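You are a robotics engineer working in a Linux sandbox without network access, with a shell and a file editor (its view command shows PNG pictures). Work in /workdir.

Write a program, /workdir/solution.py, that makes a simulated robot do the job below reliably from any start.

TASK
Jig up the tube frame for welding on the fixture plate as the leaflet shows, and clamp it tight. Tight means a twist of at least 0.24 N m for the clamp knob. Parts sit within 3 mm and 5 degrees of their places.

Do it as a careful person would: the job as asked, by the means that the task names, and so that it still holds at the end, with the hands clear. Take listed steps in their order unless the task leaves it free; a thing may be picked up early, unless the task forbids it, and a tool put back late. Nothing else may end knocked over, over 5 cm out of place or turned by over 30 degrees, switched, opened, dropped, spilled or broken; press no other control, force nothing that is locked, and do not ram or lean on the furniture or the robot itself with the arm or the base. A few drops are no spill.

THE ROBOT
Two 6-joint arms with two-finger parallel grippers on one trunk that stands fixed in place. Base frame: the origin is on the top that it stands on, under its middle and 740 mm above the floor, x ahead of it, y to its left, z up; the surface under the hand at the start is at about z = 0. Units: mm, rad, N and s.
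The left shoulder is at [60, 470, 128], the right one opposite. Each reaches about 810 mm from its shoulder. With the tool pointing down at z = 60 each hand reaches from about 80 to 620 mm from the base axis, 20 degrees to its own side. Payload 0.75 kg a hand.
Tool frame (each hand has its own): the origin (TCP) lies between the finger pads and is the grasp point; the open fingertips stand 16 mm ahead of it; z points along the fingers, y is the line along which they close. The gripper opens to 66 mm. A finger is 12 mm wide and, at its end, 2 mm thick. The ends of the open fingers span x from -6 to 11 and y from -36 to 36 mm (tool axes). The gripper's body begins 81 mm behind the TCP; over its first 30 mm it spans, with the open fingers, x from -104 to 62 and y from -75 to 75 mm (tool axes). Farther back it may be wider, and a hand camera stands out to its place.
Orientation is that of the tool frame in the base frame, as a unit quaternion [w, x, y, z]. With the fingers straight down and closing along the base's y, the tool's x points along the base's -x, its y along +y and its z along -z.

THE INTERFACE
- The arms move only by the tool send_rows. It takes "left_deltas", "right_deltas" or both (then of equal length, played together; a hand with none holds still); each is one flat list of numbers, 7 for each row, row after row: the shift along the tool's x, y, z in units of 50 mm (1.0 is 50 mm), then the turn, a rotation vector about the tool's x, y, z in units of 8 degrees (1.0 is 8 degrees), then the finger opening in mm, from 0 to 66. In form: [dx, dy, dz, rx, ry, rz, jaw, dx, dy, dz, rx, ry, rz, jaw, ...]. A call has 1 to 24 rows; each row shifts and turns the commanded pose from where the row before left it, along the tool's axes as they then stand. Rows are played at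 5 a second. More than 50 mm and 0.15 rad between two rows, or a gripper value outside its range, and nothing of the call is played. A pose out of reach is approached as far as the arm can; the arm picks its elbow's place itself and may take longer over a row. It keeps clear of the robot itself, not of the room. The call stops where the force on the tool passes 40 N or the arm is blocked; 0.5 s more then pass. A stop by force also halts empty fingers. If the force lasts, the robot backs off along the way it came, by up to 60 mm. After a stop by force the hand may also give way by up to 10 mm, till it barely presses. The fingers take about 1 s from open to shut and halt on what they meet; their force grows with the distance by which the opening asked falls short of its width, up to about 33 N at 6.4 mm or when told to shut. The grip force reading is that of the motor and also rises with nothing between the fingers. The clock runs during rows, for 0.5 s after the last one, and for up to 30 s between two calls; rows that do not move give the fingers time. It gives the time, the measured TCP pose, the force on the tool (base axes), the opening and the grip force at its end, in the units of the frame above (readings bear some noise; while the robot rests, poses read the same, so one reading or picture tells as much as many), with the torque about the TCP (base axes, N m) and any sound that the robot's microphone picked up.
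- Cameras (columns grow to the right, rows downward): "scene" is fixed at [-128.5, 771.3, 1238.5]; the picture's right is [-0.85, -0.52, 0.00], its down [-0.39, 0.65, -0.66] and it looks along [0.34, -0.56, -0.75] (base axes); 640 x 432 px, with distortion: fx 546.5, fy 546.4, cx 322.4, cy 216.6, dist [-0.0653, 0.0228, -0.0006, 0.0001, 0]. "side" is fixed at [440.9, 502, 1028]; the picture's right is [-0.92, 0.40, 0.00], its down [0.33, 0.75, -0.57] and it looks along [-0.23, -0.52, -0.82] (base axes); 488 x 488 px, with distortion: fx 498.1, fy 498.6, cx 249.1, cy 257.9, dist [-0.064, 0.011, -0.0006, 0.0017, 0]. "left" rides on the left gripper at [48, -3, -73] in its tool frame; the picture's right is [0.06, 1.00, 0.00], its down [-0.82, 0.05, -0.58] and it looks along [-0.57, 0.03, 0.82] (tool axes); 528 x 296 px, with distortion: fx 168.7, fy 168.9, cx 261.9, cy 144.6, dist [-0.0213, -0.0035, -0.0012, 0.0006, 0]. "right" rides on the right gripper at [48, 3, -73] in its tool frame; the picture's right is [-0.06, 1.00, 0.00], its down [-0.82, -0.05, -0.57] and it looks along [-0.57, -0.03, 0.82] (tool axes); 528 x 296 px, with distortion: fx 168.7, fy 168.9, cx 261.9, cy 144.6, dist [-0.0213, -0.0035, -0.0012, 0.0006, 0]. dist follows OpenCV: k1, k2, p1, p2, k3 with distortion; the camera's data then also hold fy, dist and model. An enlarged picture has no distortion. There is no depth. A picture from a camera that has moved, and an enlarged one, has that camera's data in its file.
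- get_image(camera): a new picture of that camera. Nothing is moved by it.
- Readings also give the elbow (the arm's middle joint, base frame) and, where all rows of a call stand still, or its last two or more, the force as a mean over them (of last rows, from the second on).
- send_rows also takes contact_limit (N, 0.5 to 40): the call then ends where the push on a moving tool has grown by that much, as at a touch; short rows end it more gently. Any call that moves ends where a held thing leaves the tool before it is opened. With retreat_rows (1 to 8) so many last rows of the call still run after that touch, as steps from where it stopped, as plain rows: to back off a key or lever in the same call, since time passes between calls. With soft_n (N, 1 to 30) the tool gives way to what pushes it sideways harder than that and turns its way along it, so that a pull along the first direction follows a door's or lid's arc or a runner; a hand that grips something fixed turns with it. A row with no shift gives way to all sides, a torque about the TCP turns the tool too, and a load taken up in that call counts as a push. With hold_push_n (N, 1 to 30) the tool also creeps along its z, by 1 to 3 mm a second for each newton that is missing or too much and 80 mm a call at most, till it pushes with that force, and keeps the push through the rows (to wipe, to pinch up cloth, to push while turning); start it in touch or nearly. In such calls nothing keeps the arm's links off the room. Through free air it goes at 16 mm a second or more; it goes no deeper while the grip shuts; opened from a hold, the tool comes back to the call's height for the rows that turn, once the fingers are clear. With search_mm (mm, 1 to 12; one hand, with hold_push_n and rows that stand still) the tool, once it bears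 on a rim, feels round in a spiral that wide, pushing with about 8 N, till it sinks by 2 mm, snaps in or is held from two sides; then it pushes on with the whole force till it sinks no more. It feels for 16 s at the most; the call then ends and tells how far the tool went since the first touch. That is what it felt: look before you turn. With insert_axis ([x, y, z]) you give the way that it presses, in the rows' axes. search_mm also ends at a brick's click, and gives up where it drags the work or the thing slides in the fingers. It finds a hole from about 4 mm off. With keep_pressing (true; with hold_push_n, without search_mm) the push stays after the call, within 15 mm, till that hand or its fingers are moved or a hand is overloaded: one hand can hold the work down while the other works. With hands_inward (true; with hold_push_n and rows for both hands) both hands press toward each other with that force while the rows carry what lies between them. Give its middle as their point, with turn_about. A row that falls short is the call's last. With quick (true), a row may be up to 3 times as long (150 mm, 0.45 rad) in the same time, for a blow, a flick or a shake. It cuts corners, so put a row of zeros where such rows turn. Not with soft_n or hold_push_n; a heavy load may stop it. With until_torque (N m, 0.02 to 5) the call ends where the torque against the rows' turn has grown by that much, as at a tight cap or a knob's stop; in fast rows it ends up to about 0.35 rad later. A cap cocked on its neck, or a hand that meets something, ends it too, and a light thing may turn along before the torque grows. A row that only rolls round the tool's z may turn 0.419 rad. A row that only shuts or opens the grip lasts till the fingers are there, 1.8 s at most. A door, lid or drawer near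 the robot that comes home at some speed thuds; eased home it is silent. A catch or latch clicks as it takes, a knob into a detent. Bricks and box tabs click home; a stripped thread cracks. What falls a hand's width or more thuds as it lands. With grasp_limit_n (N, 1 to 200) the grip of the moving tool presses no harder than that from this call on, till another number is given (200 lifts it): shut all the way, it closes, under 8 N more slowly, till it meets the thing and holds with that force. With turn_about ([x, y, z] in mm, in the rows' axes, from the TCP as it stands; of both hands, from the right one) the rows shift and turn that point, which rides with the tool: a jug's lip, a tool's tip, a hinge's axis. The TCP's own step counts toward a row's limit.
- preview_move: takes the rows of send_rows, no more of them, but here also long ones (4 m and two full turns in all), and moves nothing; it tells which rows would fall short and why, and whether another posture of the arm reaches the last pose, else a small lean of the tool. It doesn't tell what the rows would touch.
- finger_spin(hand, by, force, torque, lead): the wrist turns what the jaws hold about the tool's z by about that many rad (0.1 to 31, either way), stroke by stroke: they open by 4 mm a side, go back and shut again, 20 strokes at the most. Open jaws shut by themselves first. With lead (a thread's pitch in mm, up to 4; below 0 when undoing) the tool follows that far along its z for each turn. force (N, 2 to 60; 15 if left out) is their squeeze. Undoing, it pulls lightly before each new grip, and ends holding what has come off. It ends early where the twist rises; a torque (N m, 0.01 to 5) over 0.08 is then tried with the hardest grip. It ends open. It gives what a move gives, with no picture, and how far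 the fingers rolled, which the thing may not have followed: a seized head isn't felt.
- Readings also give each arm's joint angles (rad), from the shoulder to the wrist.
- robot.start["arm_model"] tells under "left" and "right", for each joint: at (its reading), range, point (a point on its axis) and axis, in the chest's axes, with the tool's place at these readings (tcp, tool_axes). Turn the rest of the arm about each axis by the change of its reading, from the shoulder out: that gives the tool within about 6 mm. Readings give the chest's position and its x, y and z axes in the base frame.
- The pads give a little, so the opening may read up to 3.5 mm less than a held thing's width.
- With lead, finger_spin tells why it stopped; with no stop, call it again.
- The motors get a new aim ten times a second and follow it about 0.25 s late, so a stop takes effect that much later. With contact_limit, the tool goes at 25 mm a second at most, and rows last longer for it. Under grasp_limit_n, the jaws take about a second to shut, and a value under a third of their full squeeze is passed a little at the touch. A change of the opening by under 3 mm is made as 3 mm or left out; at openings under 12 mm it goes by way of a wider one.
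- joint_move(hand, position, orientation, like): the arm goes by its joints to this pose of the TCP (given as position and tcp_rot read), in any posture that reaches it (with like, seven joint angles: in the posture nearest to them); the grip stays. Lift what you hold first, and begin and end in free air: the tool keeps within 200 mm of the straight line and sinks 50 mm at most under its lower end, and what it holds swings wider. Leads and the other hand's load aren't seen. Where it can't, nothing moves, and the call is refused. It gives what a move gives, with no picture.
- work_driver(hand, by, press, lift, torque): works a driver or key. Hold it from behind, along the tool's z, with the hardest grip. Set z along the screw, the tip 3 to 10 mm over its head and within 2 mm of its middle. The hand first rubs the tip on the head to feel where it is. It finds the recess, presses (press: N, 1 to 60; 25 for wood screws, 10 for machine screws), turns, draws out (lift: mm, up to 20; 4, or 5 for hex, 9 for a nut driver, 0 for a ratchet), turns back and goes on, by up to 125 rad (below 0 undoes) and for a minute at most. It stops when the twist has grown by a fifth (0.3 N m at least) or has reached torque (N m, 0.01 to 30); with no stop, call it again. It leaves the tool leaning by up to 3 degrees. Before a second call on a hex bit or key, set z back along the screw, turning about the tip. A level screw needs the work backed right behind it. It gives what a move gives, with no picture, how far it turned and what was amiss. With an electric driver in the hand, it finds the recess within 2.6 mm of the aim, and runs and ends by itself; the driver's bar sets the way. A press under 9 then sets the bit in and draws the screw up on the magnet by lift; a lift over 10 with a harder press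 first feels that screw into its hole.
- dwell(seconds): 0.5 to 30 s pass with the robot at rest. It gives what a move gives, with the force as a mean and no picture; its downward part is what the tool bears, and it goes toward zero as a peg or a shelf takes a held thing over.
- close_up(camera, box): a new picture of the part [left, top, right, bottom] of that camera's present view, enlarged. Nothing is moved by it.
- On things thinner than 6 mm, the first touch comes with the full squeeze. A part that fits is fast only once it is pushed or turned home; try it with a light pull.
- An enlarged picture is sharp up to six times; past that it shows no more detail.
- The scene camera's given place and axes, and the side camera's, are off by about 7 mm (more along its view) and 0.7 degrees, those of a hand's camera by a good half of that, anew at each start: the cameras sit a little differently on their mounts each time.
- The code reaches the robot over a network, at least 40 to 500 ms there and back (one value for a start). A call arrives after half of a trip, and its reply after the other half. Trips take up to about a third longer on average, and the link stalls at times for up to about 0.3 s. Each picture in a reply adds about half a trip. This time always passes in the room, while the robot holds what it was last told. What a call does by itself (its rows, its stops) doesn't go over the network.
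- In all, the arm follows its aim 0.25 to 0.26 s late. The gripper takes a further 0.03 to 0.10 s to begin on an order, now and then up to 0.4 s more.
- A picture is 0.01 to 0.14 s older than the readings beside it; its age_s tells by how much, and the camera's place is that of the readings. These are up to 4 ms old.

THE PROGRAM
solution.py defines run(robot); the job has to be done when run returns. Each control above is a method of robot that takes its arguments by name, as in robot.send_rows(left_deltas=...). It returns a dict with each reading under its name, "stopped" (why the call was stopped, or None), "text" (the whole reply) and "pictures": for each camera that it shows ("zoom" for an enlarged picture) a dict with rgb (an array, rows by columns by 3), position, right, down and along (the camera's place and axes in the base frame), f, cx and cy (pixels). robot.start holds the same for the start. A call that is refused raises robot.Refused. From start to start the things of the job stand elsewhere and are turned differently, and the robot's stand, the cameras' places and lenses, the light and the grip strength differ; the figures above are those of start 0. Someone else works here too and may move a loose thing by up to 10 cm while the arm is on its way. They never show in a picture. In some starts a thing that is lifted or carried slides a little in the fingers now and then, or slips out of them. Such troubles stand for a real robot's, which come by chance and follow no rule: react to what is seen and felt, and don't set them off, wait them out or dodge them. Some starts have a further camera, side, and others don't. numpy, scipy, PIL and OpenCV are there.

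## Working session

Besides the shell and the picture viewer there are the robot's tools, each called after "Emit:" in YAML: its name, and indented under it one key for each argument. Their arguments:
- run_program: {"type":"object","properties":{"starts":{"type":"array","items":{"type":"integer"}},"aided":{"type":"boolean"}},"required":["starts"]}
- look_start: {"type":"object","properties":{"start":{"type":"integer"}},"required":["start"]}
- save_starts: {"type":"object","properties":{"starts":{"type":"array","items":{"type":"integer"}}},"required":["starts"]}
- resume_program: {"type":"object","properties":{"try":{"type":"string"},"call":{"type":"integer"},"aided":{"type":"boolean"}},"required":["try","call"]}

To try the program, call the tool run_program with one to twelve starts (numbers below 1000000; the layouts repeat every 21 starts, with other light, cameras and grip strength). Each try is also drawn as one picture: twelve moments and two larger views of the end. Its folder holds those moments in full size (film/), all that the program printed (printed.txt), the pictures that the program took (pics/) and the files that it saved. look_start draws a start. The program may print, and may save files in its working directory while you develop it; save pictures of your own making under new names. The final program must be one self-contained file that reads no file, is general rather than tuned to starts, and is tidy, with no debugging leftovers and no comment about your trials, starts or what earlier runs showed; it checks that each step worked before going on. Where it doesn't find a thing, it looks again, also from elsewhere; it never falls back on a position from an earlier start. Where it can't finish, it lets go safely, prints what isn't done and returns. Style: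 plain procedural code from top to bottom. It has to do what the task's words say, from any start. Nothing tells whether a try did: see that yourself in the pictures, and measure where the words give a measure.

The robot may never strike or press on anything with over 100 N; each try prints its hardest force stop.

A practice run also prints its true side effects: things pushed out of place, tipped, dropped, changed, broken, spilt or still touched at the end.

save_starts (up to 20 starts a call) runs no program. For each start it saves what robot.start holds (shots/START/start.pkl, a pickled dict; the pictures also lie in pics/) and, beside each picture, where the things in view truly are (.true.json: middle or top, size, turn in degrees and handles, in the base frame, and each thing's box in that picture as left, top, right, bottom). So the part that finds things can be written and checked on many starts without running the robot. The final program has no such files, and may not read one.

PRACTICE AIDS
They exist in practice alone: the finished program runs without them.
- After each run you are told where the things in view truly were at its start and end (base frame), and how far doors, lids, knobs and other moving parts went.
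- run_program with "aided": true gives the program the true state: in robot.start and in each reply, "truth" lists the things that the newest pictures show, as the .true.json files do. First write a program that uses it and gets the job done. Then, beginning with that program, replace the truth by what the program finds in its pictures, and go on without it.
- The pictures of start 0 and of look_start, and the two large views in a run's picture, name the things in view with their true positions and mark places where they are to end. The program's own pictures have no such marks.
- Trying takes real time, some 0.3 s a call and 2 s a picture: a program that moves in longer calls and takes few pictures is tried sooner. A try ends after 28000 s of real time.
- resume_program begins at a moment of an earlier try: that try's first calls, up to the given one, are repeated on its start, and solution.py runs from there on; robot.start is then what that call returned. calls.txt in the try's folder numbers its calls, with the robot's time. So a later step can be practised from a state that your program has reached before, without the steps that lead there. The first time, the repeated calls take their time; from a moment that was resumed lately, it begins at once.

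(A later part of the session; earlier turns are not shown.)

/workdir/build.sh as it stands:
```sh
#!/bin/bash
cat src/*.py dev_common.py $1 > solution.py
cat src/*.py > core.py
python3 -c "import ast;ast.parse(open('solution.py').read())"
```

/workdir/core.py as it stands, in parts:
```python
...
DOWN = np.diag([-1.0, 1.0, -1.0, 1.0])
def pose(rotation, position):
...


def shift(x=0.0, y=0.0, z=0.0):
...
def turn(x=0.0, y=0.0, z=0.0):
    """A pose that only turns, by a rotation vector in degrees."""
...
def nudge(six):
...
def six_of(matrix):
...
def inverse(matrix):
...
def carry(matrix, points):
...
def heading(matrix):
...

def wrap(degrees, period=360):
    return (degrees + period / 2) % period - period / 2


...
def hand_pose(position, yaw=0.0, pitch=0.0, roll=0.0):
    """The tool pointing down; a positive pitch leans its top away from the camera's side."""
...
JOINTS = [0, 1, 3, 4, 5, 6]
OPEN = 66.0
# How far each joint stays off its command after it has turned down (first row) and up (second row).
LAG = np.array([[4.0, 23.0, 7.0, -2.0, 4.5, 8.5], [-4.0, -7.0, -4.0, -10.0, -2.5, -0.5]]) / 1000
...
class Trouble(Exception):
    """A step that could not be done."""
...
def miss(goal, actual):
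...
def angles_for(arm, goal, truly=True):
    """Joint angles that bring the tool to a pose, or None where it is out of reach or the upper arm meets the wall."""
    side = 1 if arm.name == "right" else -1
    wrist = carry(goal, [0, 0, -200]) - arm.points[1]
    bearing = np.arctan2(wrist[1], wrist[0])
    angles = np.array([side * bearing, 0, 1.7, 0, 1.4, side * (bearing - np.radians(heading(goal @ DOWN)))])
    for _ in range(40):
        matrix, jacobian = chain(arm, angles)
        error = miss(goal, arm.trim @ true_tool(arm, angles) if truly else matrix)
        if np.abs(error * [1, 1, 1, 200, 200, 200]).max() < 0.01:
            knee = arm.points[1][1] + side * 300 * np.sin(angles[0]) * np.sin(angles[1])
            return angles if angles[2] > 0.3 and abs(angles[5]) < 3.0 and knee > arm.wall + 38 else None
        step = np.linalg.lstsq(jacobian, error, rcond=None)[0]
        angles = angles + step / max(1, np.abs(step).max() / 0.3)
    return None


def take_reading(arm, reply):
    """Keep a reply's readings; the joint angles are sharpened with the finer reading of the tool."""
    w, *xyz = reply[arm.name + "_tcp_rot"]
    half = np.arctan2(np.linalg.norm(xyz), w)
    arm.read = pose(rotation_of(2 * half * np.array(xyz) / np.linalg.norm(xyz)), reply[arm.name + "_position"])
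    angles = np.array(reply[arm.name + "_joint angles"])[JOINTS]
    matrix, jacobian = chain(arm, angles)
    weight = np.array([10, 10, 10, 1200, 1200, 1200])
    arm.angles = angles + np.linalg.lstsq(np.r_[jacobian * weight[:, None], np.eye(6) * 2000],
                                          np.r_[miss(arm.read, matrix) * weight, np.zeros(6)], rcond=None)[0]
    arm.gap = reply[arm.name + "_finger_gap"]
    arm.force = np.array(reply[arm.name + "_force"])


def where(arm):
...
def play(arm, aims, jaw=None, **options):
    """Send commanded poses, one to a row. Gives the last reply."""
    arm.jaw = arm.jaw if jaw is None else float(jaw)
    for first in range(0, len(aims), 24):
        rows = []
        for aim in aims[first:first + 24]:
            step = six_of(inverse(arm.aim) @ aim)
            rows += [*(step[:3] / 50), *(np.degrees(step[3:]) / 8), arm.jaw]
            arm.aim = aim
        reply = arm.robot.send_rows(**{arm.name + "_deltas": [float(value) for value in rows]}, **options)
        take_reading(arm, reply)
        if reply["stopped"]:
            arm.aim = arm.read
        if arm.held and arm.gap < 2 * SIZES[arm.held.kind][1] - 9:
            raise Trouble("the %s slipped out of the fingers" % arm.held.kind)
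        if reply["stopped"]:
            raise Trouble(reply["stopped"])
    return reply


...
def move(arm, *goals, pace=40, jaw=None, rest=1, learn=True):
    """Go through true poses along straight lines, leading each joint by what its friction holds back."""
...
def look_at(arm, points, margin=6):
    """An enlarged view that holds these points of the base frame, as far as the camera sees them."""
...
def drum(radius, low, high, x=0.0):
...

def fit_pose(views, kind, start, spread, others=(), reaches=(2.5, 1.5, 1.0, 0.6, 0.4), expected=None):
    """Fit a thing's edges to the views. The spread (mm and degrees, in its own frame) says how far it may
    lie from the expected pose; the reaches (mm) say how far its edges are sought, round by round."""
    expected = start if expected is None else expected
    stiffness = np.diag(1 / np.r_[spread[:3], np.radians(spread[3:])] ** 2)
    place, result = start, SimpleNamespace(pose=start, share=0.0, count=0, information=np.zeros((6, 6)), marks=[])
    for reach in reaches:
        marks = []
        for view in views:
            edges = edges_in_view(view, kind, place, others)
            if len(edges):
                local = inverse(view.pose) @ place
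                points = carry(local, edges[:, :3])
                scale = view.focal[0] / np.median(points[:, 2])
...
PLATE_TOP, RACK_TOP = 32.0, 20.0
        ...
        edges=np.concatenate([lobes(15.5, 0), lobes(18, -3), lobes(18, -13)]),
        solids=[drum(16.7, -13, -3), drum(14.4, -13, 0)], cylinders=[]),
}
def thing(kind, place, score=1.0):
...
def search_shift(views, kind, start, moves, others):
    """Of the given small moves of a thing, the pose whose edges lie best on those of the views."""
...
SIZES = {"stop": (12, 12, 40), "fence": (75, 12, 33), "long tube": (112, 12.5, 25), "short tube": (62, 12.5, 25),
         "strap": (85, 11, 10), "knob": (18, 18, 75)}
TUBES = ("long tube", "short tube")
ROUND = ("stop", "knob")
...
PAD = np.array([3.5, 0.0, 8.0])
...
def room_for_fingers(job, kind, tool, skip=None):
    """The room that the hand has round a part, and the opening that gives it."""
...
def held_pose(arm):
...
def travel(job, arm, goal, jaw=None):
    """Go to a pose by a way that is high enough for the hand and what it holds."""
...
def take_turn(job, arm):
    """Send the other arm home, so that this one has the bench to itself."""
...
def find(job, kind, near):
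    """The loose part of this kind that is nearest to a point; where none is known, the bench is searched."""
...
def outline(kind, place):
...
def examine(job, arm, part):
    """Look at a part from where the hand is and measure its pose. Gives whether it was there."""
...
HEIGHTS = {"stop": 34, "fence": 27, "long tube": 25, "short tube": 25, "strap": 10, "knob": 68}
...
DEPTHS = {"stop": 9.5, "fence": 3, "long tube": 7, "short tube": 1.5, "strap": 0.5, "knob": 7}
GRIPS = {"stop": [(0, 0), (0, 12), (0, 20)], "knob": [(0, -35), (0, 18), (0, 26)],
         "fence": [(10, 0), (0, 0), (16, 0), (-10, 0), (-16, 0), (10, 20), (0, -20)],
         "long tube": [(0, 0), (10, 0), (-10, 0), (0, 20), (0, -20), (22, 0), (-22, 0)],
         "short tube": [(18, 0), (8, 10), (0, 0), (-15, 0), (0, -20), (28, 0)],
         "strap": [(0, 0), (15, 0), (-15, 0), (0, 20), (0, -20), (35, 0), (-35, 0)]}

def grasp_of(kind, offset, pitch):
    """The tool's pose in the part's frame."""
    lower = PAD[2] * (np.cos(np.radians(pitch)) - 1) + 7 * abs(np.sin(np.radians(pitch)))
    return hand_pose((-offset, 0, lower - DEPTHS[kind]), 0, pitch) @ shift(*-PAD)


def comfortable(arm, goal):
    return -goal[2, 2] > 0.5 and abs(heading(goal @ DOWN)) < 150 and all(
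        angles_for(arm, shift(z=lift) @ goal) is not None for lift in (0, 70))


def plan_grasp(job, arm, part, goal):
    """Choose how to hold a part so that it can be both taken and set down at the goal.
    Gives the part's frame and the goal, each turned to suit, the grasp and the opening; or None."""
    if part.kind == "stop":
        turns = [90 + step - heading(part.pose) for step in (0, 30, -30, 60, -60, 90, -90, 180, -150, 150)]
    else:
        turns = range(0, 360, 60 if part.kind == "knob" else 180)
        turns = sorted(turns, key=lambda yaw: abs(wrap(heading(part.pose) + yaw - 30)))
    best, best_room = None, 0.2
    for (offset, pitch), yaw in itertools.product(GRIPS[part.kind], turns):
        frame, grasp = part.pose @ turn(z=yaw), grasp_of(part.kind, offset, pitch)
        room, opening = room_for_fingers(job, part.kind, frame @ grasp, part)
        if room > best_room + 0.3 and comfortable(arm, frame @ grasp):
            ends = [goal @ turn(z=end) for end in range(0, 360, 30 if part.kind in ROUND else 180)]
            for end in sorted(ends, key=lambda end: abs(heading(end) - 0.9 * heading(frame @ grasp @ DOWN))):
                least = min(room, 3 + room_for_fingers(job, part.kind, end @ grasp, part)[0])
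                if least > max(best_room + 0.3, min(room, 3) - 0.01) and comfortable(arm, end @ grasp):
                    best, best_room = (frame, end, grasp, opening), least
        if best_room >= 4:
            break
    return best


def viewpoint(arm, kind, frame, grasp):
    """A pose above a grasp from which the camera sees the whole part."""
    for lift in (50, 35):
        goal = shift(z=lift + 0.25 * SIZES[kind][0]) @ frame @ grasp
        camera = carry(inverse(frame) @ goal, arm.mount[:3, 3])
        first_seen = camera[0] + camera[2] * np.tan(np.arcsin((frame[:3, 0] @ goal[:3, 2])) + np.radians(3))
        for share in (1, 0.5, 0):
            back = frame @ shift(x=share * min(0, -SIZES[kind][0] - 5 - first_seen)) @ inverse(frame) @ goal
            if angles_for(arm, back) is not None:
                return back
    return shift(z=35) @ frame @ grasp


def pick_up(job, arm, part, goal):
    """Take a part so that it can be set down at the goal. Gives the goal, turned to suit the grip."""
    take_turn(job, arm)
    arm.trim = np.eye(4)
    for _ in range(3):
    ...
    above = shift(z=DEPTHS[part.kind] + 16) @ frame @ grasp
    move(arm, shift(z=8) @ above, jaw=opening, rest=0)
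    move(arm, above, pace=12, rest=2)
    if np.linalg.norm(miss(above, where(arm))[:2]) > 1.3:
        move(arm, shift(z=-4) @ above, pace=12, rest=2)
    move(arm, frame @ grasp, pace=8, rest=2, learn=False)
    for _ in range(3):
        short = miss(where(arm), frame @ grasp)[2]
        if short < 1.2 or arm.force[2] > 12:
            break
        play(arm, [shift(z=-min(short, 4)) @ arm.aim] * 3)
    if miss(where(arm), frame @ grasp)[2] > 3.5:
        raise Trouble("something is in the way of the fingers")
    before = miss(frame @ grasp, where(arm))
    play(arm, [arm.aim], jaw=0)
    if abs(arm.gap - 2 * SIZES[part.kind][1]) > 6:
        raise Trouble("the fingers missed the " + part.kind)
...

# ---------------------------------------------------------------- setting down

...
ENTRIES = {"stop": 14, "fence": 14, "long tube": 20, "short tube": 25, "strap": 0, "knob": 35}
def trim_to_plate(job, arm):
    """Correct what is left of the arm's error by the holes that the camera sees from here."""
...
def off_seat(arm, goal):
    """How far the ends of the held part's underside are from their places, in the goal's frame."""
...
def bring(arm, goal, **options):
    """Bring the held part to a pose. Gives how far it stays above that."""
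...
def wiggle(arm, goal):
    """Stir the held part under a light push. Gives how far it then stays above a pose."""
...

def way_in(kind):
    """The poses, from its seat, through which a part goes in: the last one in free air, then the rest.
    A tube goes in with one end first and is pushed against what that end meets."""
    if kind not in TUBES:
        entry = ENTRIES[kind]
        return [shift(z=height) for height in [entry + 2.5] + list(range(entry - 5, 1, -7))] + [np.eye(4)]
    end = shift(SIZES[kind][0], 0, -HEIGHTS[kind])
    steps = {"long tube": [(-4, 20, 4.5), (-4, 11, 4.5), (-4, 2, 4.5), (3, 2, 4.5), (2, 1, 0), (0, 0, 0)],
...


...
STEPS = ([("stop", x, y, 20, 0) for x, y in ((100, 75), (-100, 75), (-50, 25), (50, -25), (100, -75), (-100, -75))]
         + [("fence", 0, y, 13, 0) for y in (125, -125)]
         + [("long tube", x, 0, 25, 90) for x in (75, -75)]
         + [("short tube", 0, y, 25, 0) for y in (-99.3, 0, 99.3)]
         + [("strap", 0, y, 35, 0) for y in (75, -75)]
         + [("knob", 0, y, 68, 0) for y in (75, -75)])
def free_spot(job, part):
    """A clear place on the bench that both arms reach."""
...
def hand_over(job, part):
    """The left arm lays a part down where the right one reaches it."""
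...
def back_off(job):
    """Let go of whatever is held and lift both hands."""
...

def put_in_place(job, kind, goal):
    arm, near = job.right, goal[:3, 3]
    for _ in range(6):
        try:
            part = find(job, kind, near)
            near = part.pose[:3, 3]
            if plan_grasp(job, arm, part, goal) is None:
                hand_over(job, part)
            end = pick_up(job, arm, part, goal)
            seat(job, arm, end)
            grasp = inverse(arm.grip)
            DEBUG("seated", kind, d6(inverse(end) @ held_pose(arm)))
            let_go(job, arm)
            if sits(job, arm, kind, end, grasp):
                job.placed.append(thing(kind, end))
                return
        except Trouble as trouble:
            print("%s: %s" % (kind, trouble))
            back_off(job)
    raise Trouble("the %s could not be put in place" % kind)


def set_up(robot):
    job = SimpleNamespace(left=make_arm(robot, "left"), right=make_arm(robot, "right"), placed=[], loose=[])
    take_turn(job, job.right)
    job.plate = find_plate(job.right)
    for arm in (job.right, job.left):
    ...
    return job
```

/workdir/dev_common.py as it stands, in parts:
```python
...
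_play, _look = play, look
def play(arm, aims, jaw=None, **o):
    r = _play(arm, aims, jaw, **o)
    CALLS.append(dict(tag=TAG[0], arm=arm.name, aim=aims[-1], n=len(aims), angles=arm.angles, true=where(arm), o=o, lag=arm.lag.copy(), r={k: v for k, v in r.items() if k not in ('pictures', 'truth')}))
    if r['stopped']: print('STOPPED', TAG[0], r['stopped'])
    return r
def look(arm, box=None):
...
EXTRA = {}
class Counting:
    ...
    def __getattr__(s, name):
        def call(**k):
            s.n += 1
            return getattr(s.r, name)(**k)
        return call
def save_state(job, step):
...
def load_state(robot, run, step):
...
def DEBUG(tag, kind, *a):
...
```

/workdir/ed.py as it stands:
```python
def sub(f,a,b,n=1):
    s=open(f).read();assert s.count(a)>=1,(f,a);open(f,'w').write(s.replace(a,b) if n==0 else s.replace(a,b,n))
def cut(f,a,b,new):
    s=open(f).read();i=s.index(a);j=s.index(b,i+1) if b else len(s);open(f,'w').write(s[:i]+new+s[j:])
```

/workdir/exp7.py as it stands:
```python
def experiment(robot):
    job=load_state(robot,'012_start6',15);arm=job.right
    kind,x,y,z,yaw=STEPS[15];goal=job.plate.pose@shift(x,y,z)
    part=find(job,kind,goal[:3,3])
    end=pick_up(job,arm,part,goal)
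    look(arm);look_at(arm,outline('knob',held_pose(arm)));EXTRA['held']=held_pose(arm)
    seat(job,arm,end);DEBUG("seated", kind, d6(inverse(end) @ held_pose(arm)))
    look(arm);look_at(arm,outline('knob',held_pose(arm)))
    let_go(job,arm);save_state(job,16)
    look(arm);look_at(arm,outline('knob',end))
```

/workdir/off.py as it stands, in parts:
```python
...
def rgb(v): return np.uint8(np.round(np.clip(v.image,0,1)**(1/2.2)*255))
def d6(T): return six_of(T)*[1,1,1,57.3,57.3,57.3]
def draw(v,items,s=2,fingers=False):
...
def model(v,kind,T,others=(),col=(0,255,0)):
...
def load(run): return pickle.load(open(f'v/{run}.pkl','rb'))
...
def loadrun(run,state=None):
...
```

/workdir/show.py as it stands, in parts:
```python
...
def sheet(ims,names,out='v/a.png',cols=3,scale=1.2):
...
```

```bash
cd /workdir && python3 -c "
from off import *
from PIL import Image
import glob
D,L,job=loadrun('014_start6');print(len(L))
F=sorted(glob.glob('runs/014_start6/film/*'));print(F)
ims=[rgb(v) for v in L]+[np.array(Image.open(f).convert('RGB').crop((300,140,520,263)).resize((528,296),Image.LANCZOS)) for f in F[-4:]]
sheet(ims,list(range(5))+F[-4:],cols=3,scale=1)"; tail -12 runs/014_start6/calls.txt; ls runs/014_start6
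```

```text
5
['runs/014_start6/film/00_639s.png', 'runs/014_start6/film/01_639s.png', 'runs/014_start6/film/02_673s.png', 'runs/014_start6/film/03_673s.png', 'runs/014_start6/film/04_746s.png', 'runs/014_start6/film/05_746s.png', 'runs/014_start6/film/06_831s.png', 'runs/014_start6/film/07_831s.png', 'runs/014_start6/film/08_914s.png', 'runs/014_start6/film/09_914s.png', 'runs/014_start6/film/10_914s.png', 'runs/014_start6/film/11_914s.png']
501 676.8 s send_rows
502 679.8 s send_rows
503 679.9 s close_up
504 681.7 s send_rows
505 683.5 s send_rows
506 683.6 s close_up
507 746.1 s finger_spin
508 746.2 s close_up
509 831.4 s finger_spin
510 831.4 s close_up
511 914.2 s finger_spin
512 914.3 s close_up
calls.txt
film
film.png
log.pkl
notes.txt
pics
printed.txt
solution.py
state_17.pkl
```

View /workdir/v/a.png

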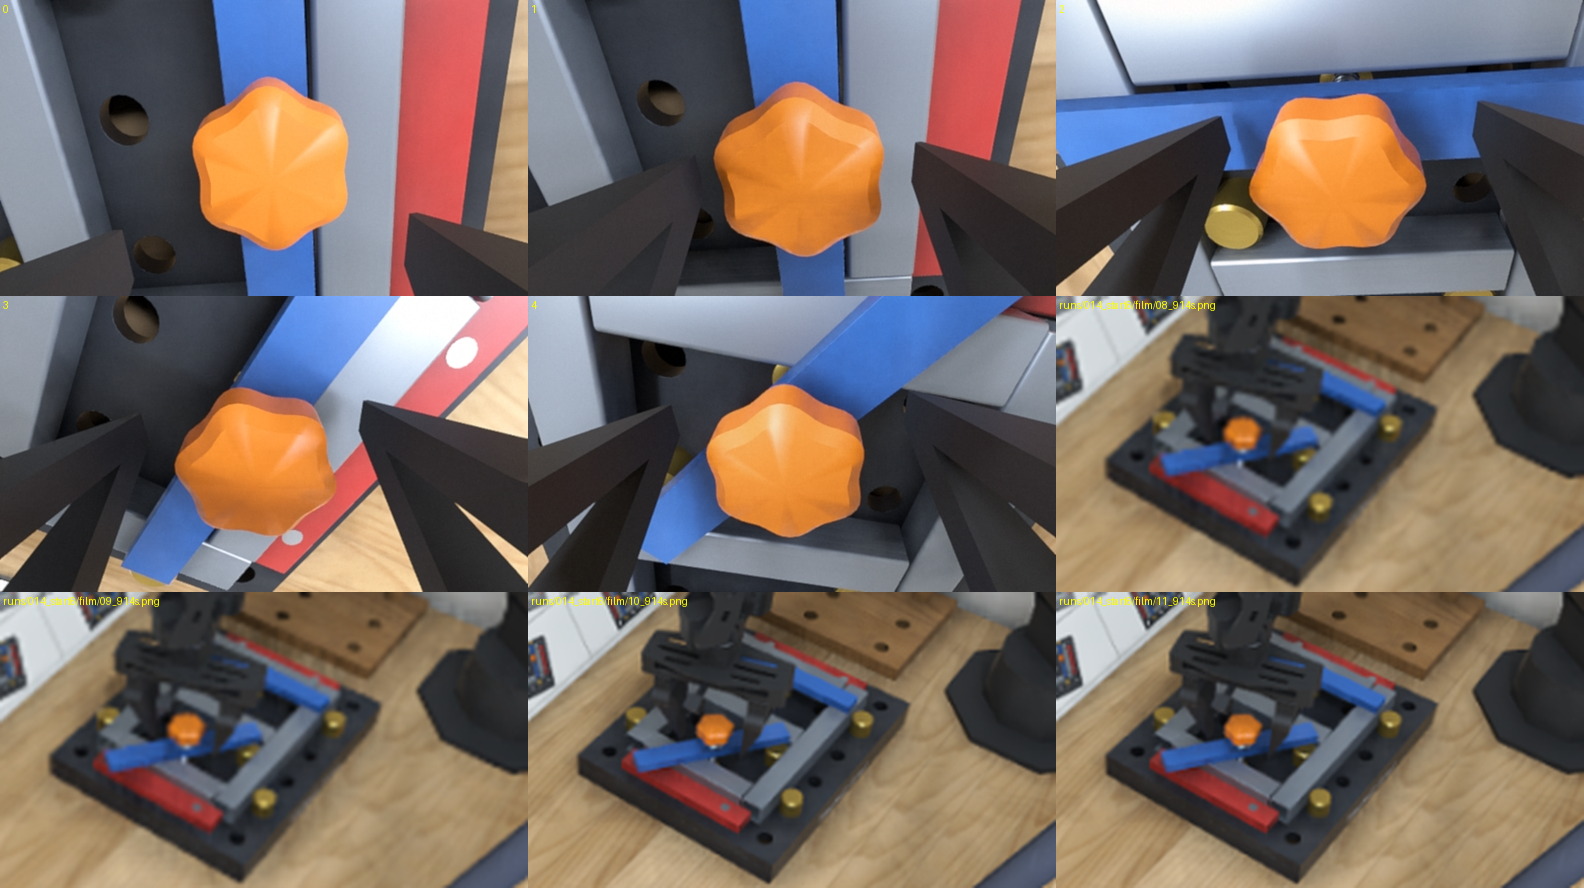

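```bash
cd /workdir && python3 - <<'E'
from off import *
D,L,job=loadrun('014_start6');P=job.plate.pose
ims=[]
for v in L:
    T=P@shift(0,75,67);st=np.arange(-4,4.1,1.)
    T=search_shift([v],'knob',T,[shift(x,y,z)@turn(z=a) for x in st for y in st for z in (-4,-2,0,2) for a in range(0,60,6)],[])
    f=fit_pose([v],'knob',T,np.array([3,3,3,2,2,10]),[],(1.5,1,.6,.4,.3));print(d6(inverse(P)@f.pose),f.share,f.count);ims.append(draw(v,[model(v,'knob',f.pose)]))
sheet(ims[:4],range(4),cols=2,scale=.6)
a=job.right;print(a.points[5],a.axes[5],a.tool[:3,3],a.tool[:3,2],carry(inverse(a.tool),a.points[5]))
print(D['extra'].keys())
D=pickle.load(open('runs/012_start6/log.pkl','rb'));print(D['extra']['arm_model']['right']['range'])
print(np.percentile([c['r']['right_moment'][2] for c in D['calls'] if c['arm']=='right'],[1,10,50,90,99]))
E
```

```text
[-0.31 74.91 68.   -0.03 -0.05 -0.78] 0.5081967213114754 62
[-0.14 74.98 68.16  0.1   0.   -0.8 ] 0.6218487394957983 74
[-0.26 75.32 66.93 -0.07  0.06 -0.04] 0.5934959349593496 73
[-0.32 74.78 66.33  0.21 -0.06 49.05] 0.5901639344262295 72
[-0.22 75.21 64.08  0.01  0.14 42.35] 0.576271186440678 68
[ 278.6 -402.2  342.3] [-0.01 -0.   -1.  ] [ 278.  -402.6  247.3] [-0.01 -0.   -1.  ] [  0.05   0.04 -95.  ]
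dict_keys(['stopped', 'text', 'time', 'left_position', 'left_tcp_rot', 'left_force', 'left_moment', 'left_finger_gap', 'left_finger_force', 'left_joint angles', 'left_elbow', 'right_position', 'right_tcp_rot', 'right_force', 'right_moment', 'right_finger_gap', 'right_finger_force', 'right_joint angles', 'right_elbow', "right joints allow a turn about the tool's z of", 'chest position', 'chest axes', 'pictures', 'arm_model'])
[[-3.05433, 3.05433], [-1.81514, 1.22173], [0.0, 0.0], [0.03491, 3.10669], [-3.05433, 3.05433], [-1.8326, 2.19911], [-3.05433, 3.05433]]
[-0.14 -0.07  0.    0.05  0.11]
```

```bash
cd /workdir
cat > exp8.py <<'E'
def roll(arm,by,step=0.41,rest=2,jaw=None,**o):
    n=int(np.ceil(abs(by)/step));aims=[arm.aim@turn(z=np.degrees(by*(k+1)/n)) for k in range(n)]
    try: r=play(arm,aims+aims[-1:]*rest,jaw,**o)
    except Trouble as t: print('   stop',str(t)[:150]);r=arm.last
    return r
_tr=take_reading
def take_reading(arm,r): arm.last=r;_tr(arm,r)
def knob(job,arm,T):
    v=look_at(arm,outline('knob',T),12);st=np.arange(-2,2.1,1.)
    T=search_shift([v],'knob',T,[shift(x,y,z)@turn(z=a) for x in st for y in st for z in (-2,-1,0) for a in range(0,60,6)],[])
    f=fit_pose([v],'knob',T,np.array([3,3,3,.2,.2,10]),[],(1.5,1,.6,.4,.3));return f.pose
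def experiment(robot):
    job=load_state(robot,'013_start6',16);arm=job.right;P=job.plate.pose
    T=P@shift(0,75,68)
    tool=hand_pose(T[:3,3]+[0,0,2],50)
    move(arm,shift(z=30)@where(arm),shift(z=30)@tool,jaw=48,rest=2)
    T=knob(job,arm,T)
    move(arm,shift(z=14)@tool,pace=10,rest=2);move(arm,tool,pace=8,rest=2,learn=False)
    def show(t,r): print(t,'q6 %.3f'%arm.angles[5],'tcp',(inverse(P)@where(arm))[:3,3].round(1),'F',r['right_force'],'M',r['right_moment'][2],'gap',arm.gap,[l for l in r['text'].split('\n') if 'sound' in l or 'heard' in l])
    for k in range(8):
        r=roll(arm,-2.75-arm.angles[5]);T=knob(job,arm,T);print('knob',(inverse(P)@T)[:3,3],round(heading(T)%60,1))
        dz=where(arm)[2,3]-T[2,3]-1.5
        if dz>0.5: play(arm,[shift(z=-dz)@arm.aim]*2)
        r=play(arm,[arm.aim],0);show('shut',r)
        r=roll(arm,5.5,step=0.3,until_torque=0.12);show('turned',r)
        if r['stopped']: break
        play(arm,[arm.aim],48)
    save_state(job,17)
    for k in range(14):
        r=roll(arm,0.05,rest=3);show('  step',r)
        if abs(r['right_moment'][2])>0.6: break
    T=knob(job,arm,T);print('knob',(inverse(P)@T)[:3,3],round(heading(T)%60,1))
E
./build.sh exp8.py
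```

```text
(no output)
```

Emit:
resume_program:
  try: "013_start6"
  call: 501

```text
start 6: the program ran to its end; ended at 760 s after 43 calls; force stops 0; side effects: jig knob1 is still touched; picture: runs/015_start6/film.png
truly, at the start (base frame, mm): round stop middle [424.0, -433.0, 23.0], turned -90.0 degrees; round stop middle [424.0, -490.0, 23.0], turned -90.0 degrees; round stop middle [424.0, -547.0, 23.0], turned -90.0 degrees; round stop middle [479.0, -433.0, 23.0], turned -90.0 degrees; round stop middle [479.0, -490.0, 23.0], turned -90.0 degrees; round stop middle [479.0, -547.0, 23.0], turned -90.0 degrees; fence bar middle [304.0, -434.0, 20.0], turned -90.0 degrees; fence bar middle [304.0, -491.0, 20.0], turned -90.0 degrees; long tube middle [309.0, 0.0, 13.0], turned -4.0 degrees; long tube middle [309.0, 54.0, 13.0], turned 0.0 degrees; short tube middle [228.0, 104.0, 13.0], turned -4.0 degrees; short tube middle [421.0, 134.0, 13.0], turned -2.0 degrees; short tube middle [160.0, 172.0, 13.0], turned 1.0 degrees; clamp strap middle [452.0, -44.0, 5.0], turned -89.0 degrees; clamp strap middle [471.0, -238.0, 5.0], turned -79.0 degrees; clamp knob middle [259.0, -554.0, 41.0], turned -90.0 degrees
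truly, at the end (base frame, mm): round stop middle [400.0, -125.0, 35.0], turned -89.0 degrees; round stop middle [200.0, -125.0, 35.0], turned -89.0 degrees; round stop middle [400.0, -275.0, 35.0], turned -89.0 degrees; round stop middle [250.0, -175.0, 35.0], turned -89.0 degrees; round stop middle [200.0, -275.0, 35.0], turned -88.0 degrees; fence bar middle [300.0, -75.0, 32.0], turned -90.0 degrees; fence bar middle [300.0, -325.0, 32.0], turned -90.0 degrees; long tube middle [376.0, -201.0, 45.0], turned -90.0 degrees; long tube middle [225.0, -199.0, 45.0], turned 90.0 degrees; short tube middle [302.0, -299.0, 45.0], turned 0.0 degrees; short tube middle [300.0, -201.0, 45.0], turned 0.0 degrees; short tube middle [301.0, -101.0, 45.0], turned 0.0 degrees; clamp strap middle [300.0, -126.0, 62.0], turned 0.0 degrees; clamp strap middle [299.0, -275.0, 62.0], turned 180.0 degrees; clamp knob middle [259.0, -554.0, 41.0], turned -90.0 degrees; clamp knob middle [300.0, -125.0, 60.0], turned -124.0 degrees
knob [ 0.01 75.16 68.2 ] 0.1
shut q6 -2.752 tcp [ 0.4 74.8 69.4] F [0.5, -2.2, 3.4] M 0.01 gap 34.8 []
turned q6 2.738 tcp [ 0.5 74.5 68.1] F [0.7, 0.2, 4.7] M 0.06 gap 34.8 []
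knob [-0.18 75.16 67.  ] 45.5
shut q6 -2.744 tcp [-0.2 74.4 67.7] F [-2.1, -1.7, 1.7] M 0.01 gap 34.0 []
turned q6 2.752 tcp [ 0.7 73.7 66.3] F [-1.0, -2.4, 1.7] M 0.09 gap 34.0 []
knob [-0.06 75.19 65.65] 31.2
shut q6 -2.752 tcp [-0.6 74.1 66.1] F [-0.2, -0.3, 1.7] M 0.04 gap 34.8 []
turned q6 2.738 tcp [ 0.6 73.4 64.9] F [2.9, 2.5, 2.2] M 0.07 gap 34.8 []
knob [ 0.09 75.15 64.18] 16.4
shut q6 -2.747 tcp [-0.7 73.9 64.6] F [2.2, 2.3, 2.3] M -0.03 gap 34.0 []
turned q6 2.749 tcp [ 0.7 73.2 63.9] F [0.9, -1.1, 0.1] M 0.02 gap 34.0 []
knob [-0.02 75.22 62.91] 2.5
shut q6 -2.745 tcp [-0.3 74.4 63.9] F [-1.6, -1.6, 0.2] M 0.06 gap 34.8 []
   stop stopped in row 14 (right hand): the torque grew by the amount asked; the commanded pose is now the measured one
turned q6 0.716 tcp [ 2.2 75.4 63.3] F [0.6, 3.1, 2.1] M -0.27 gap 34.8 []
  step q6 0.721 tcp [ 2.2 75.4 63.3] F [0.2, 0.6, 2.7] M 0.22 gap 34.8 []
  step q6 0.764 tcp [ 2.1 75.2 63.2] F [3.4, 1.6, 4.2] M 0.33 gap 34.8 []
  step q6 0.812 tcp [ 2.2 75.3 63.2] F [-0.1, -1.5, 0.5] M 0.34 gap 34.8 []
  step q6 0.857 tcp [ 2.1 75.3 63.2] F [-0.9, -2.8, 0.5] M 0.4 gap 34.8 []
  step q6 0.903 tcp [ 2.2 75.1 63.2] F [-0.7, -2.6, 1.8] M 0.47 gap 34.8 []
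  step q6 0.949 tcp [ 2.3 75.  63.2] F [-0.4, -2.2, 1.6] M 0.5 gap 34.8 []
  step q6 1.000 tcp [ 2.5 75.1 63.2] F [-1.0, -2.5, 1.1] M 0.51 gap 34.8 []
  step q6 1.056 tcp [ 2.7 74.9 63.2] F [-0.9, -2.0, 0.1] M 0.47 gap 34.8 []
  step q6 1.110 tcp [ 2.9 74.7 63.2] F [-1.5, -5.0, 0.0] M 0.46 gap 34.8 []
  step q6 1.166 tcp [ 2.9 74.6 63.1] F [2.4, 0.2, 1.2] M 0.36 gap 34.4 []
  step q6 1.224 tcp [ 2.6 74.5 63.2] F [2.2, 1.5, 3.1] M 0.27 gap 34.0 []
  step q6 1.263 tcp [ 2.6 74.4 63.3] F [3.3, 2.1, 2.6] M 0.41 gap 34.0 []
  step q6 1.306 tcp [ 2.8 74.2 63.3] F [2.2, -0.3, 1.8] M 0.58 gap 34.0 []
  step q6 1.344 tcp [ 2.9 74.2 63.1] F [3.4, 1.1, 1.3] M 0.69 gap 34.0 []
knob [-0.44 75.18 61.64] 27.3
```

```bash
cd /workdir
python3 - <<'E'
from ed import *
import pickle
D=pickle.load(open('runs/015_start6/log.pkl','rb'));print({k for c in D['calls'] for k in c['r'] if not k.startswith(('left','right_','chest'))})
sub('src/a_base.py',"            return angles if angles[2] > 0.3 and abs(angles[5]) < 3.0 and knee > arm.wall + 38 else None",
"            return angles if (np.abs(angles - MIDDLES) < SPANS).all() and knee > arm.wall + 38 else None")
sub('src/a_base.py',"OPEN = 66.0\n","MIDDLES, SPANS = np.array([0, -0.3, 1.65, 0, 0.2, 0]), np.array([3, 1.48, 1.35, 3, 1.95, 2.95])\nOPEN = 66.0\n")
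sub('src/a_base.py','''    arm.force = np.array(reply[arm.name + "_force"])''','''    arm.push, arm.twist = reply[arm.name + "_force"][2], reply[arm.name + "_moment"][2]''')
sub('src/a_base.py','''        if reply["stopped"]:
            raise Trouble(reply["stopped"])
    return reply''','''        if reply["stopped"] and "the torque grew" not in reply["stopped"]:
            raise Trouble(reply["stopped"])
    return reply''')
cut('src/b_vision.py','def fit_pose','    place, result','''def fit_pose(views, kind, start, spread, others=(), reaches=(2.5, 1.5, 1.0, 0.6, 0.4), expected=None, about=np.eye(4)):
    """Fit a thing's edges to the views. The spread (mm and degrees, about a frame that is given in the thing's own)
    says how far it may lie from the expected pose; the reaches (mm) say how far its edges are sought, round by round."""
    expected = start if expected is None else expected
    seen_from = np.array([six_of(inverse(about) @ nudge(step) @ about) for step in np.eye(6) * 1e-4]).T / 1e-4
    stiffness = seen_from.T / np.r_[spread[:3], np.radians(spread[3:])] ** 2 @ seen_from
''')
sub('src/c_parts.py','solids=[drum(16.7, -13, -3), drum(14.4, -13, 0)], cylinders=[]),','solids=[drum(16.7, -13, -3), drum(14.4, -13, 0), drum(9, -26, -13)], cylinders=[]),')
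cut('src/f_hand.py','def grasp_of','def comfortable','''def grasp_of(kind, offset, pitch, yaw=0):
    """The tool's pose in the part's frame."""
    lower = PAD[2] * (np.cos(np.radians(pitch)) - 1) + 7 * abs(np.sin(np.radians(pitch)))
    return turn(z=yaw) @ hand_pose((-offset, 0, lower - DEPTHS[kind]), 0, pitch) @ shift(*-PAD)


''')
cut('src/f_hand.py','def plan_grasp','# ---------------------------------------------------------------- setting down','''def plan_grasp(job, arm, part, goal):
    """Choose how to hold a part so that it can be both taken and set down at the goal.
    Gives the grasp, the opening and the goal, turned to suit; or None."""
    if part.kind in ROUND:
        turns = [yaw - heading(part.pose) for yaw in (90, 120, 60, -90, -60, -120, 30, 0, -30, 145, -145)]
    else:
        turns = sorted((0, 180), key=lambda yaw: abs(wrap(heading(part.pose) + yaw - 30)))
    best, best_room = None, 0.2
    for (offset, pitch), yaw in itertools.product(GRIPS[part.kind], turns):
        grasp = grasp_of(part.kind, offset, pitch, yaw)
        room, opening = room_for_fingers(job, part.kind, part.pose @ grasp, part)
        if room > best_room + 0.3 and comfortable(arm, part.pose @ grasp):
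            ends = [goal @ turn(z=end) for end in range(0, 360, 30 if part.kind in ROUND else 180)]
            for end in sorted(ends, key=lambda end: abs(facing(end @ grasp) - 0.9 * facing(part.pose @ grasp))):
                least = min(room, 3 + room_for_fingers(job, part.kind, end @ grasp, part)[0])
                if least > max(best_room + 0.3, min(room, 3) - 0.01) and comfortable(arm, end @ grasp):
                    best, best_room = (grasp, opening, end), least
        if best_room >= 4:
            break
    return best


def viewpoint(arm, kind, place, grasp):
    """A pose above a grasp from which the camera sees the whole part."""
    tool = place @ grasp
    level = shift(*place[:3, 3]) @ turn(z=facing(tool))
    for lift in (50, 35):
        goal = shift(z=lift + 0.25 * SIZES[kind][0]) @ tool
        camera = carry(inverse(level) @ goal, arm.mount[:3, 3])
        first_seen = camera[0] + camera[2] * np.tan(np.radians(3) - np.arcsin(-level[:3, 0] @ goal[:3, 2]))
        for share in (1, 0.5, 0):
            back = shift(*level[:3, 0] * share * min(0, -SIZES[kind][0] - 5 - first_seen)) @ goal
            if angles_for(arm, back) is not None:
                return back
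    return shift(z=35) @ tool


def reach_down(arm, tool, height):
    """Come down on a grasp from a height above it, and make up what friction holds back."""
    move(arm, shift(z=height) @ tool, pace=12, rest=2)
    if np.linalg.norm(miss(tool, where(arm))[:2]) > 1.3:
        move(arm, shift(z=height - 4) @ tool, pace=12, rest=2)
    move(arm, tool, pace=8, rest=2, learn=False)
    for _ in range(3):
        short = miss(where(arm), tool)[2]
        if short < 1.2 or arm.push > 12:
            break
        play(arm, [shift(z=-min(short, 4)) @ arm.aim] * 3)
    if miss(where(arm), tool)[2] > 3.5:
        raise Trouble("something is in the way of the fingers")


def pick_up(job, arm, part, goal):
    """Take a part so that it can be set down at the goal. Gives the goal, turned to suit the grip."""
    take_turn(job, arm)
    arm.trim = np.eye(4)
    plan = plan_grasp(job, arm, part, goal)
    for _ in range(3):
        if plan is None:
            raise Trouble("there is no room to take the " + part.kind)
        tool = part.pose @ plan[0]
        travel(job, arm, viewpoint(arm, part.kind, part.pose, plan[0]), max(plan[1], 44))
        if not examine(job, arm, part):
            raise Trouble("the %s is not where it was" % part.kind)
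        plan = plan_grasp(job, arm, part, goal)
        if plan and np.abs(miss(part.pose @ plan[0], tool) * [1, 1, 1, 20, 20, 20]).max() < 25:
            break
    else:
        raise Trouble("the %s could not be measured" % part.kind)
    grasp, opening, goal = plan
    move(arm, shift(z=DEPTHS[part.kind] + 24) @ part.pose @ grasp, jaw=opening, rest=0)
    reach_down(arm, part.pose @ grasp, DEPTHS[part.kind] + 16)
    before = miss(part.pose @ grasp, where(arm))
    play(arm, [arm.aim], jaw=0)
    if abs(arm.gap - 2 * SIZES[part.kind][1] + 1) > 3:
        raise Trouble("the fingers missed the " + part.kind)
    job.loose = [other for other in job.loose if other is not part]
    off = six_of(inverse(where(arm)) @ part.pose @ grasp)
    arm.held, arm.grip, arm.share = part, nudge(off * [1, 0, 1, 0, 1, 0]) @ inverse(grasp), 0
    DEBUG("grasp", part.kind, before[:3], off * [1, 1, 1, 57, 57, 57], arm.gap, "pitch %.0f yaw %.0f" % (np.degrees(np.arccos(-grasp[2, 2])), facing(where(arm))))
    arm.share = feel_grip(arm)
    move(arm, shift(z=LIFTS[part.kind]) @ where(arm), pace=6, rest=0)
    return goal


LIFTS = {"stop": 20, "fence": 20, "long tube": 12, "short tube": 12, "strap": 12, "knob": 50}


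def feel_grip(arm):
    """Measure how the held part lies in the fingers. Gives the share of its edges that were found."""
    kind, start = arm.held.kind, held_pose(arm)
    view = look_at(arm, outline(kind, start), 10)
    pads = inverse(arm.grip) @ shift(*PAD)
    spread = np.array([0.4 if kind == "long tube" else 1.2, 0.7, 1, 0.25, 0.8, 0.25])
    fit = fit_pose([view], kind, start, spread, (), (1.5, 1, 0.6, 0.4, 0.3), about=pads)
    DEBUG("grip", kind, fit, [view], d6(inverse(pads) @ inverse(start) @ fit.pose @ pads))
    if fit.share < 0.85 * arm.share:
        slides = [pads @ shift(x, 0, z) @ turn(y=pitch) @ inverse(pads) for x in np.arange(-6, 6.1, 1.5)
                  for z in np.arange(-4.5, 12.1, 1.5) for pitch in np.arange(-18, 18.1, 2 if kind in ROUND else 1)]
        slid = fit_pose([view], kind, search_shift([view], kind, start, slides, ()), spread * [4, 1, 4, 1, 8, 1], (),
                        (1.5, 1, 0.6, 0.4, 0.3), start, pads)
        DEBUG("SLID", kind, slid, [view], d6(inverse(pads) @ inverse(start) @ slid.pose @ pads))
        fit = slid if slid.share > fit.share else fit
    arm.grip = inverse(where(arm)) @ fit.pose
    return fit.share


''')
sub('src/a_base.py','def wrap(','''def facing(tool):
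    return heading(tool @ DOWN)


def wrap(''')
sub('src/a_base.py','heading(goal @ DOWN)','facing(goal)')
sub('src/f_hand.py','abs(heading(goal @ DOWN))','abs(facing(goal))')
sub('src/f_hand.py','arm.force[2]','arm.push',0)
cut('src/f_hand.py','def way_in',None,'''def way_in(job, kind, goal):
    """The poses through which a part goes to its seat, from the last one in free air on. A tube goes in with
    one end first and is pushed against what that end meets; a knob first goes through the hole of its strap."""
    if kind in TUBES:
        end = shift(SIZES[kind][0], 0, -HEIGHTS[kind])
        steps = {"long tube": [(-4, 20, 4.5), (-4, 11, 4.5), (-4, 2, 4.5), (3, 2, 4.5), (2, 1, 0)],
                 "short tube": [(-3, 28, 6), (-3, 16, 6), (2, 16, 6), (1.5, 14, 0), (0, 6, 0)]}[kind]
        return [goal @ shift(x, 0, z) @ end @ turn(y=tilt) @ inverse(end) for x, z, tilt in steps]
    poses = [shift(z=height) @ goal for height in [ENTRIES[kind] + 2.5] + list(range(ENTRIES[kind] - 5, 1, -7))]
    if kind == "knob":
        aside = min((miss(other.pose, goal)[:2] for other in job.placed if other.kind == "strap"), key=np.linalg.norm)
        poses[:2] = [shift(*aside) @ step for step in poses[:2]]
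    return poses


def seat(job, arm, goal):
    """Carry the held part to its place on the plate and push it home."""
    kind = arm.held.kind
    travel(job, arm, shift(z=28) @ way_in(job, kind, goal)[0] @ inverse(arm.grip))
    for aside in ((0, 0), (0, 0), (0, 1.2), (0, -1.2), (1.2, 0), (-1.2, 0)):
        hover, *stages = [shift(*aside) @ step for step in way_in(job, kind, goal)]
        bring(arm, shift(z=9) @ hover, pace=15)
        feel_grip(arm)
        trim_to_plate(job, arm)
        for again in range(3):
            if again:
                bring(arm, shift(z=12) @ hover, pace=15, learn=False)
            bring(arm, hover, pace=5)
            if np.abs(off_seat(arm, hover)[:, :2] * [0.5 if kind in TUBES else 1, 1]).max() < 1.1:
                break
        home = shift(*aside, -PUSH) @ goal
        if all(bring(arm, stage, pace=4, learn=False) < room or wiggle(arm, stage) < room
               for stage, room in [(stage, 2.5) for stage in stages] + [(home, PUSH + 2)]):
            return
    raise Trouble("the %s does not go into its place" % kind)


PUSH = 2.5


def let_go(job, arm):
    """Take the push off, open the fingers and draw them up."""
    kind, arm.held = arm.held.kind, None
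    start = where(arm)
    move(arm, start, rest=0)
    play(arm, [arm.aim], jaw=min(room_for_fingers(job, kind, start)[1], 2 * SIZES[kind][1] + 14))
    move(arm, shift(z=DEPTHS[kind] + 16) @ start, pace=8, rest=0)


def measure(job, arm, kind, place):
    """Fit a part that is expected at this place on the plate."""
    view = look_at(arm, outline(kind, place), 12)
    if kind == "knob":
        steps = (-2, -1, 0, 1, 2)
        place = search_shift([view], kind, place, [shift(x, y, z) @ turn(z=yaw) for x in steps for y in steps
                                                   for z in (-2, -1, 0) for yaw in range(0, 60, 6)], ())
    spread = np.array([2, 2, 2, 1, 1, 0.01 if kind == "stop" else 3])
    fit = fit_pose([view], kind, place, spread, [other for other in job.placed if other.kind != "knob" or kind != "knob"])
    DEBUG("measure", kind, fit, [view], d6(inverse(place) @ fit.pose), carry(inverse(job.plate.pose), fit.pose[:3, 3]))
    return fit


def sits(job, arm, kind, goal, grasp):
    """The measured pose of a part that is seen to lie in its place, else None."""
    arm.trim = np.eye(4)
    move(arm, viewpoint(arm, kind, goal, grasp), jaw=max(arm.jaw, 44), rest=2)
    fit = measure(job, arm, kind, goal)
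    off = six_of(inverse(goal) @ fit.pose)
    if fit.share > 0.3 and np.linalg.norm(off[:2]) < 2.5 and abs(off[2]) < 2.5:
        return shift(*fit.pose[:2, 3], goal[2, 3]) @ turn(z=heading(fit.pose))
    return None


# ---------------------------------------------------------------- tightening

KNOB_SEATED = 61.7
TIGHT = 0.42
STROKE = 2.75


def roll(arm, by, step, **options):
    """Turn the wrist alone, by so many rad in steps. Gives whether a rising twist ended it."""
    count = int(np.ceil(abs(by) / step))
    aims = [arm.aim @ turn(z=np.degrees(by * (k + 1) / count)) for k in range(count)]
    return bool(play(arm, aims + aims[-1:] * 3, **options)["stopped"])


def tighten(job, arm, knob):
    """Screw a knob down stroke by stroke, until its collar is on the strap and it takes the full twist."""
    x, y = knob.pose[:2, 3] - arm.points[0][:2]
    upright = hand_pose(knob.pose[:3, 3] + [0, 0, 1.5], np.degrees(np.arctan2(y, x)))
    move(arm, shift(z=30) @ upright, jaw=50)
    reach_down(arm, upright, 18)
    try:
        for _ in range(14):
            roll(arm, -STROKE - arm.angles[5], 0.41)
            knob.pose = shift(*measure(job, arm, "knob", knob.pose).pose[:3, 3])
            play(arm, [shift(z=np.clip(1.5 - miss(where(arm), knob.pose)[2], -3, 3)) @ arm.aim] * 2)
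            play(arm, [arm.aim], jaw=0)
            firm = knob.pose[2, 3] < PLATE_TOP + KNOB_SEATED + 2.5
            if roll(arm, 2 * STROKE - 1, 0.3, until_torque=0.12):
                while arm.twist < TIGHT and arm.angles[5] < STROKE:
                    roll(arm, 0.06, 0.06)
                    DEBUG("twist", "knob", float(arm.angles[5]), "%.2f" % arm.twist, arm.gap)
            tight = arm.twist >= TIGHT
            play(arm, [arm.aim], jaw=50)
            if tight and firm:
                return
        raise Trouble("the knob does not get tight")
    finally:
        play(arm, [arm.aim], jaw=50)
        play(arm, [shift(z=lift) @ arm.aim for lift in (15, 30, 45)])
        roll(arm, -arm.angles[5] or 0.01, 0.41)
''')
cut('src/g_job.py','def put_in_place','def set_up','''def put_in_place(job, kind, goal):
    arm, near = job.right, goal[:3, 3]
    for _ in range(6):
        try:
            part = find(job, kind, near)
            near = part.pose[:3, 3]
            if plan_grasp(job, arm, part, goal) is None:
                hand_over(job, part)
            end = pick_up(job, arm, part, goal)
            seat(job, arm, end)
            grasp = inverse(arm.grip)
            DEBUG("seated", kind, d6(inverse(end) @ held_pose(arm)))
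            let_go(job, arm)
            part.pose = sits(job, arm, kind, end, grasp)
            if part.pose is not None:
                job.placed.append(part)
                return part
            raise Trouble("it does not sit")
        except Trouble as trouble:
            print("%s: %s" % (kind, trouble))
            ON_TROUBLE(job, kind, trouble)
            back_off(job)
    raise Trouble("the %s could not be put in place" % kind)


''')
s=open('dev_common.py').read()
s=s.replace("    r = _play(arm, aims, jaw, **o)\n","""    try: r = _play(arm, aims, jaw, **o)
    except Trouble as t:
        DEBUG('TROUBLE', arm.name, str(t)[:90], where(arm)[:3, 3], arm.gap, 'rows %d' % len(aims), arm.robot.last['stopped'] or ''); raise
""").replace("    if r['stopped']: print('STOPPED', TAG[0], r['stopped'])\n","").replace("            return getattr(s.r, name)(**k)","            s.last = getattr(s.r, name)(**k)\n            return s.last")
s+='''
def ON_TROUBLE(job, kind, trouble):
    DEBUG('FAIL', kind, str(trouble)[:80], 'call %d' % job.right.robot.n)
'''
open('dev_common.py','w').write(s)
open('exp6.py','w').write('''def experiment(robot):
    job=set_up(robot);EXTRA.update(plate=job.plate.pose,right=job.right.calibration,left=job.left.calibration)
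    if len(job.loose)!=17: print(job.right.wall,sorted(p.kind[:3] for p in job.loose))
    for k,(kind,x,y,z,yaw) in enumerate(STEPS):
        save_state(job,k)
        TAG[0]=kind;part=put_in_place(job,kind,job.plate.pose@shift(x,y,z)@turn(z=yaw))
        if kind=='knob': tighten(job,job.right,part)
    take_turn(job,job.left);print('DONE')
''')
open('exp7.py','w').write('''def experiment(robot):
    job=load_state(robot,'012_start6',15)
    for k,(kind,x,y,z,yaw) in list(enumerate(STEPS))[15:]:
        TAG[0]=kind;part=put_in_place(job,kind,job.plate.pose@shift(x,y,z)@turn(z=yaw))
        if kind=='knob': tighten(job,job.right,part)
    take_turn(job,job.left);print('DONE')
''')
E
./build.sh exp7.py; cat > an16.py <<'E'
from off import *
import core
core.DEBUG=lambda *a:None
D,L,job=loadrun(sys.argv[1],0);o=''
for kind,x,y,z,yaw in STEPS:
    goal=job.plate.pose@shift(x,y,z)@turn(z=yaw);part=find(job,kind,goal[:3,3]);t=time.time();arm=job.right;p=plan_grasp(job,arm,part,goal)
    if p is None: arm=job.left;g=free_spot(job,part);p=plan_grasp(job,arm,part,g);o+=' LEFT'+str(g[:2,3])
    g,op,e=p;f=part.pose;vp=viewpoint(arm,kind,f,g)
    print(kind,f[:2,3].round(),o,'yaw %d->%d'%(facing(f@g),facing(e@g)),'pitch %d'%np.degrees(np.arcsin(g[2,0])),g[:3,3].round(),op,'view',(vp[:3,3]-(f@g)[:3,3]).round(),'%.1fs'%(time.time()-t),'room',room_for_fingers(job,kind,f@g,part)[0].__round__(1),room_for_fingers(job,kind,e@g,part)[0].__round__(1));o=''
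    job.loose=[q for q in job.loose if q is not part];job.placed.append(thing(kind,goal))
E
python3 an16.py 012_start6
```

```text
{'stopped', 'text', "right joints allow a turn about the tool's z of", 'time'}
stop [ 422. -426.]  yaw 90->90 pitch 0 [ 0.  4. -2.] 44 view [ 0.  0. 53.] 0.1s room 4 3.7
stop [ 422. -484.]  yaw 90->90 pitch 0 [ 0.  4. -2.] 44 view [ 0.  0. 53.] 0.1s room 4 3.7
stop [ 476. -426.]  yaw 90->90 pitch 0 [ 0.  4. -2.] 44 view [ 0.  0. 53.] 0.1s room 4 3.7
stop [ 476. -482.]  yaw 90->90 pitch 0 [ 0.  4. -2.] 44 view [ 0.  0. 53.] 0.1s room 4 3.7
stop [ 424. -540.]  yaw 90->90 pitch 20 [ 0.  6. -1.] 44 view [ 0.  0. 53.] 0.5s room 4 4
stop [ 478. -538.]  yaw 90->90 pitch 20 [ 0.  6. -1.] 44 view [ 0.  0. 53.] 0.2s room 4 4
fence [ 305. -427.]  yaw 0->0 pitch 0 [-6.  0.  5.] 44 view [-32.   0.  69.] 0.0s room 4 3.2
fence [ 305. -487.]  yaw 0->0 pitch 0 [-6.  0.  5.] 44 view [-32.   0.  69.] 0.1s room 4 3.2
long tube [304.   8.]  yaw -3->-89 pitch 0 [4. 0. 1.] 45.0 view [-80.   4.  78.] 0.0s room 4 4
long tube [302.  60.]  yaw 0->90 pitch 0 [-6.  0.  1.] 45.0 view [-70.   0.  78.] 0.1s room 4 4
short tube [220. 112.]  LEFT[250.   0.] yaw -3->0 pitch 0 [-14.   0.   6.] 45.0 view [-13.   1.  66.] 0.6s room 4 4
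short tube [408. 144.]  LEFT[250.   0.] yaw 0->0 pitch 0 [-14.   0.   6.] 45.0 view [-13.   0.  66.] 0.5s room 4 4
short tube [152. 176.]  LEFT[250.   0.] yaw 3->0 pitch 0 [-14.   0.   6.] 45.0 view [-13.  -1.  66.] 0.5s room 4 4
strap [447. -33.]  yaw -87->0 pitch 0 [4. 0. 8.] 29 view [ 0.  0. 71.] 0.6s room 1.8 1.5
strap [ 467. -225.]  yaw 102->0 pitch 0 [-4.  0.  8.] 42 view [ 11. -52.  71.] 0.1s room 4 1.5
knob [ 335. -547.]  yaw -90->-89 pitch -35 [-0.  2.  4.] 56 view [ 0. 10. 54.] 0.2s room 4 4
knob [ 263. -547.]  yaw -90->-89 pitch -35 [-0.  2.  4.] 56 view [ 0. 10. 54.] 0.2s room 4 4
```

```bash
cd /workdir && python3 - <<'E'
from ed import *
sub('src/f_hand.py',"roll(arm, 0.06, 0.06)","roll(arm, 0.06 if arm.twist > 0.15 else 0.15, 0.15)")
E
./build.sh exp7.py
```

```text
(no output)
```

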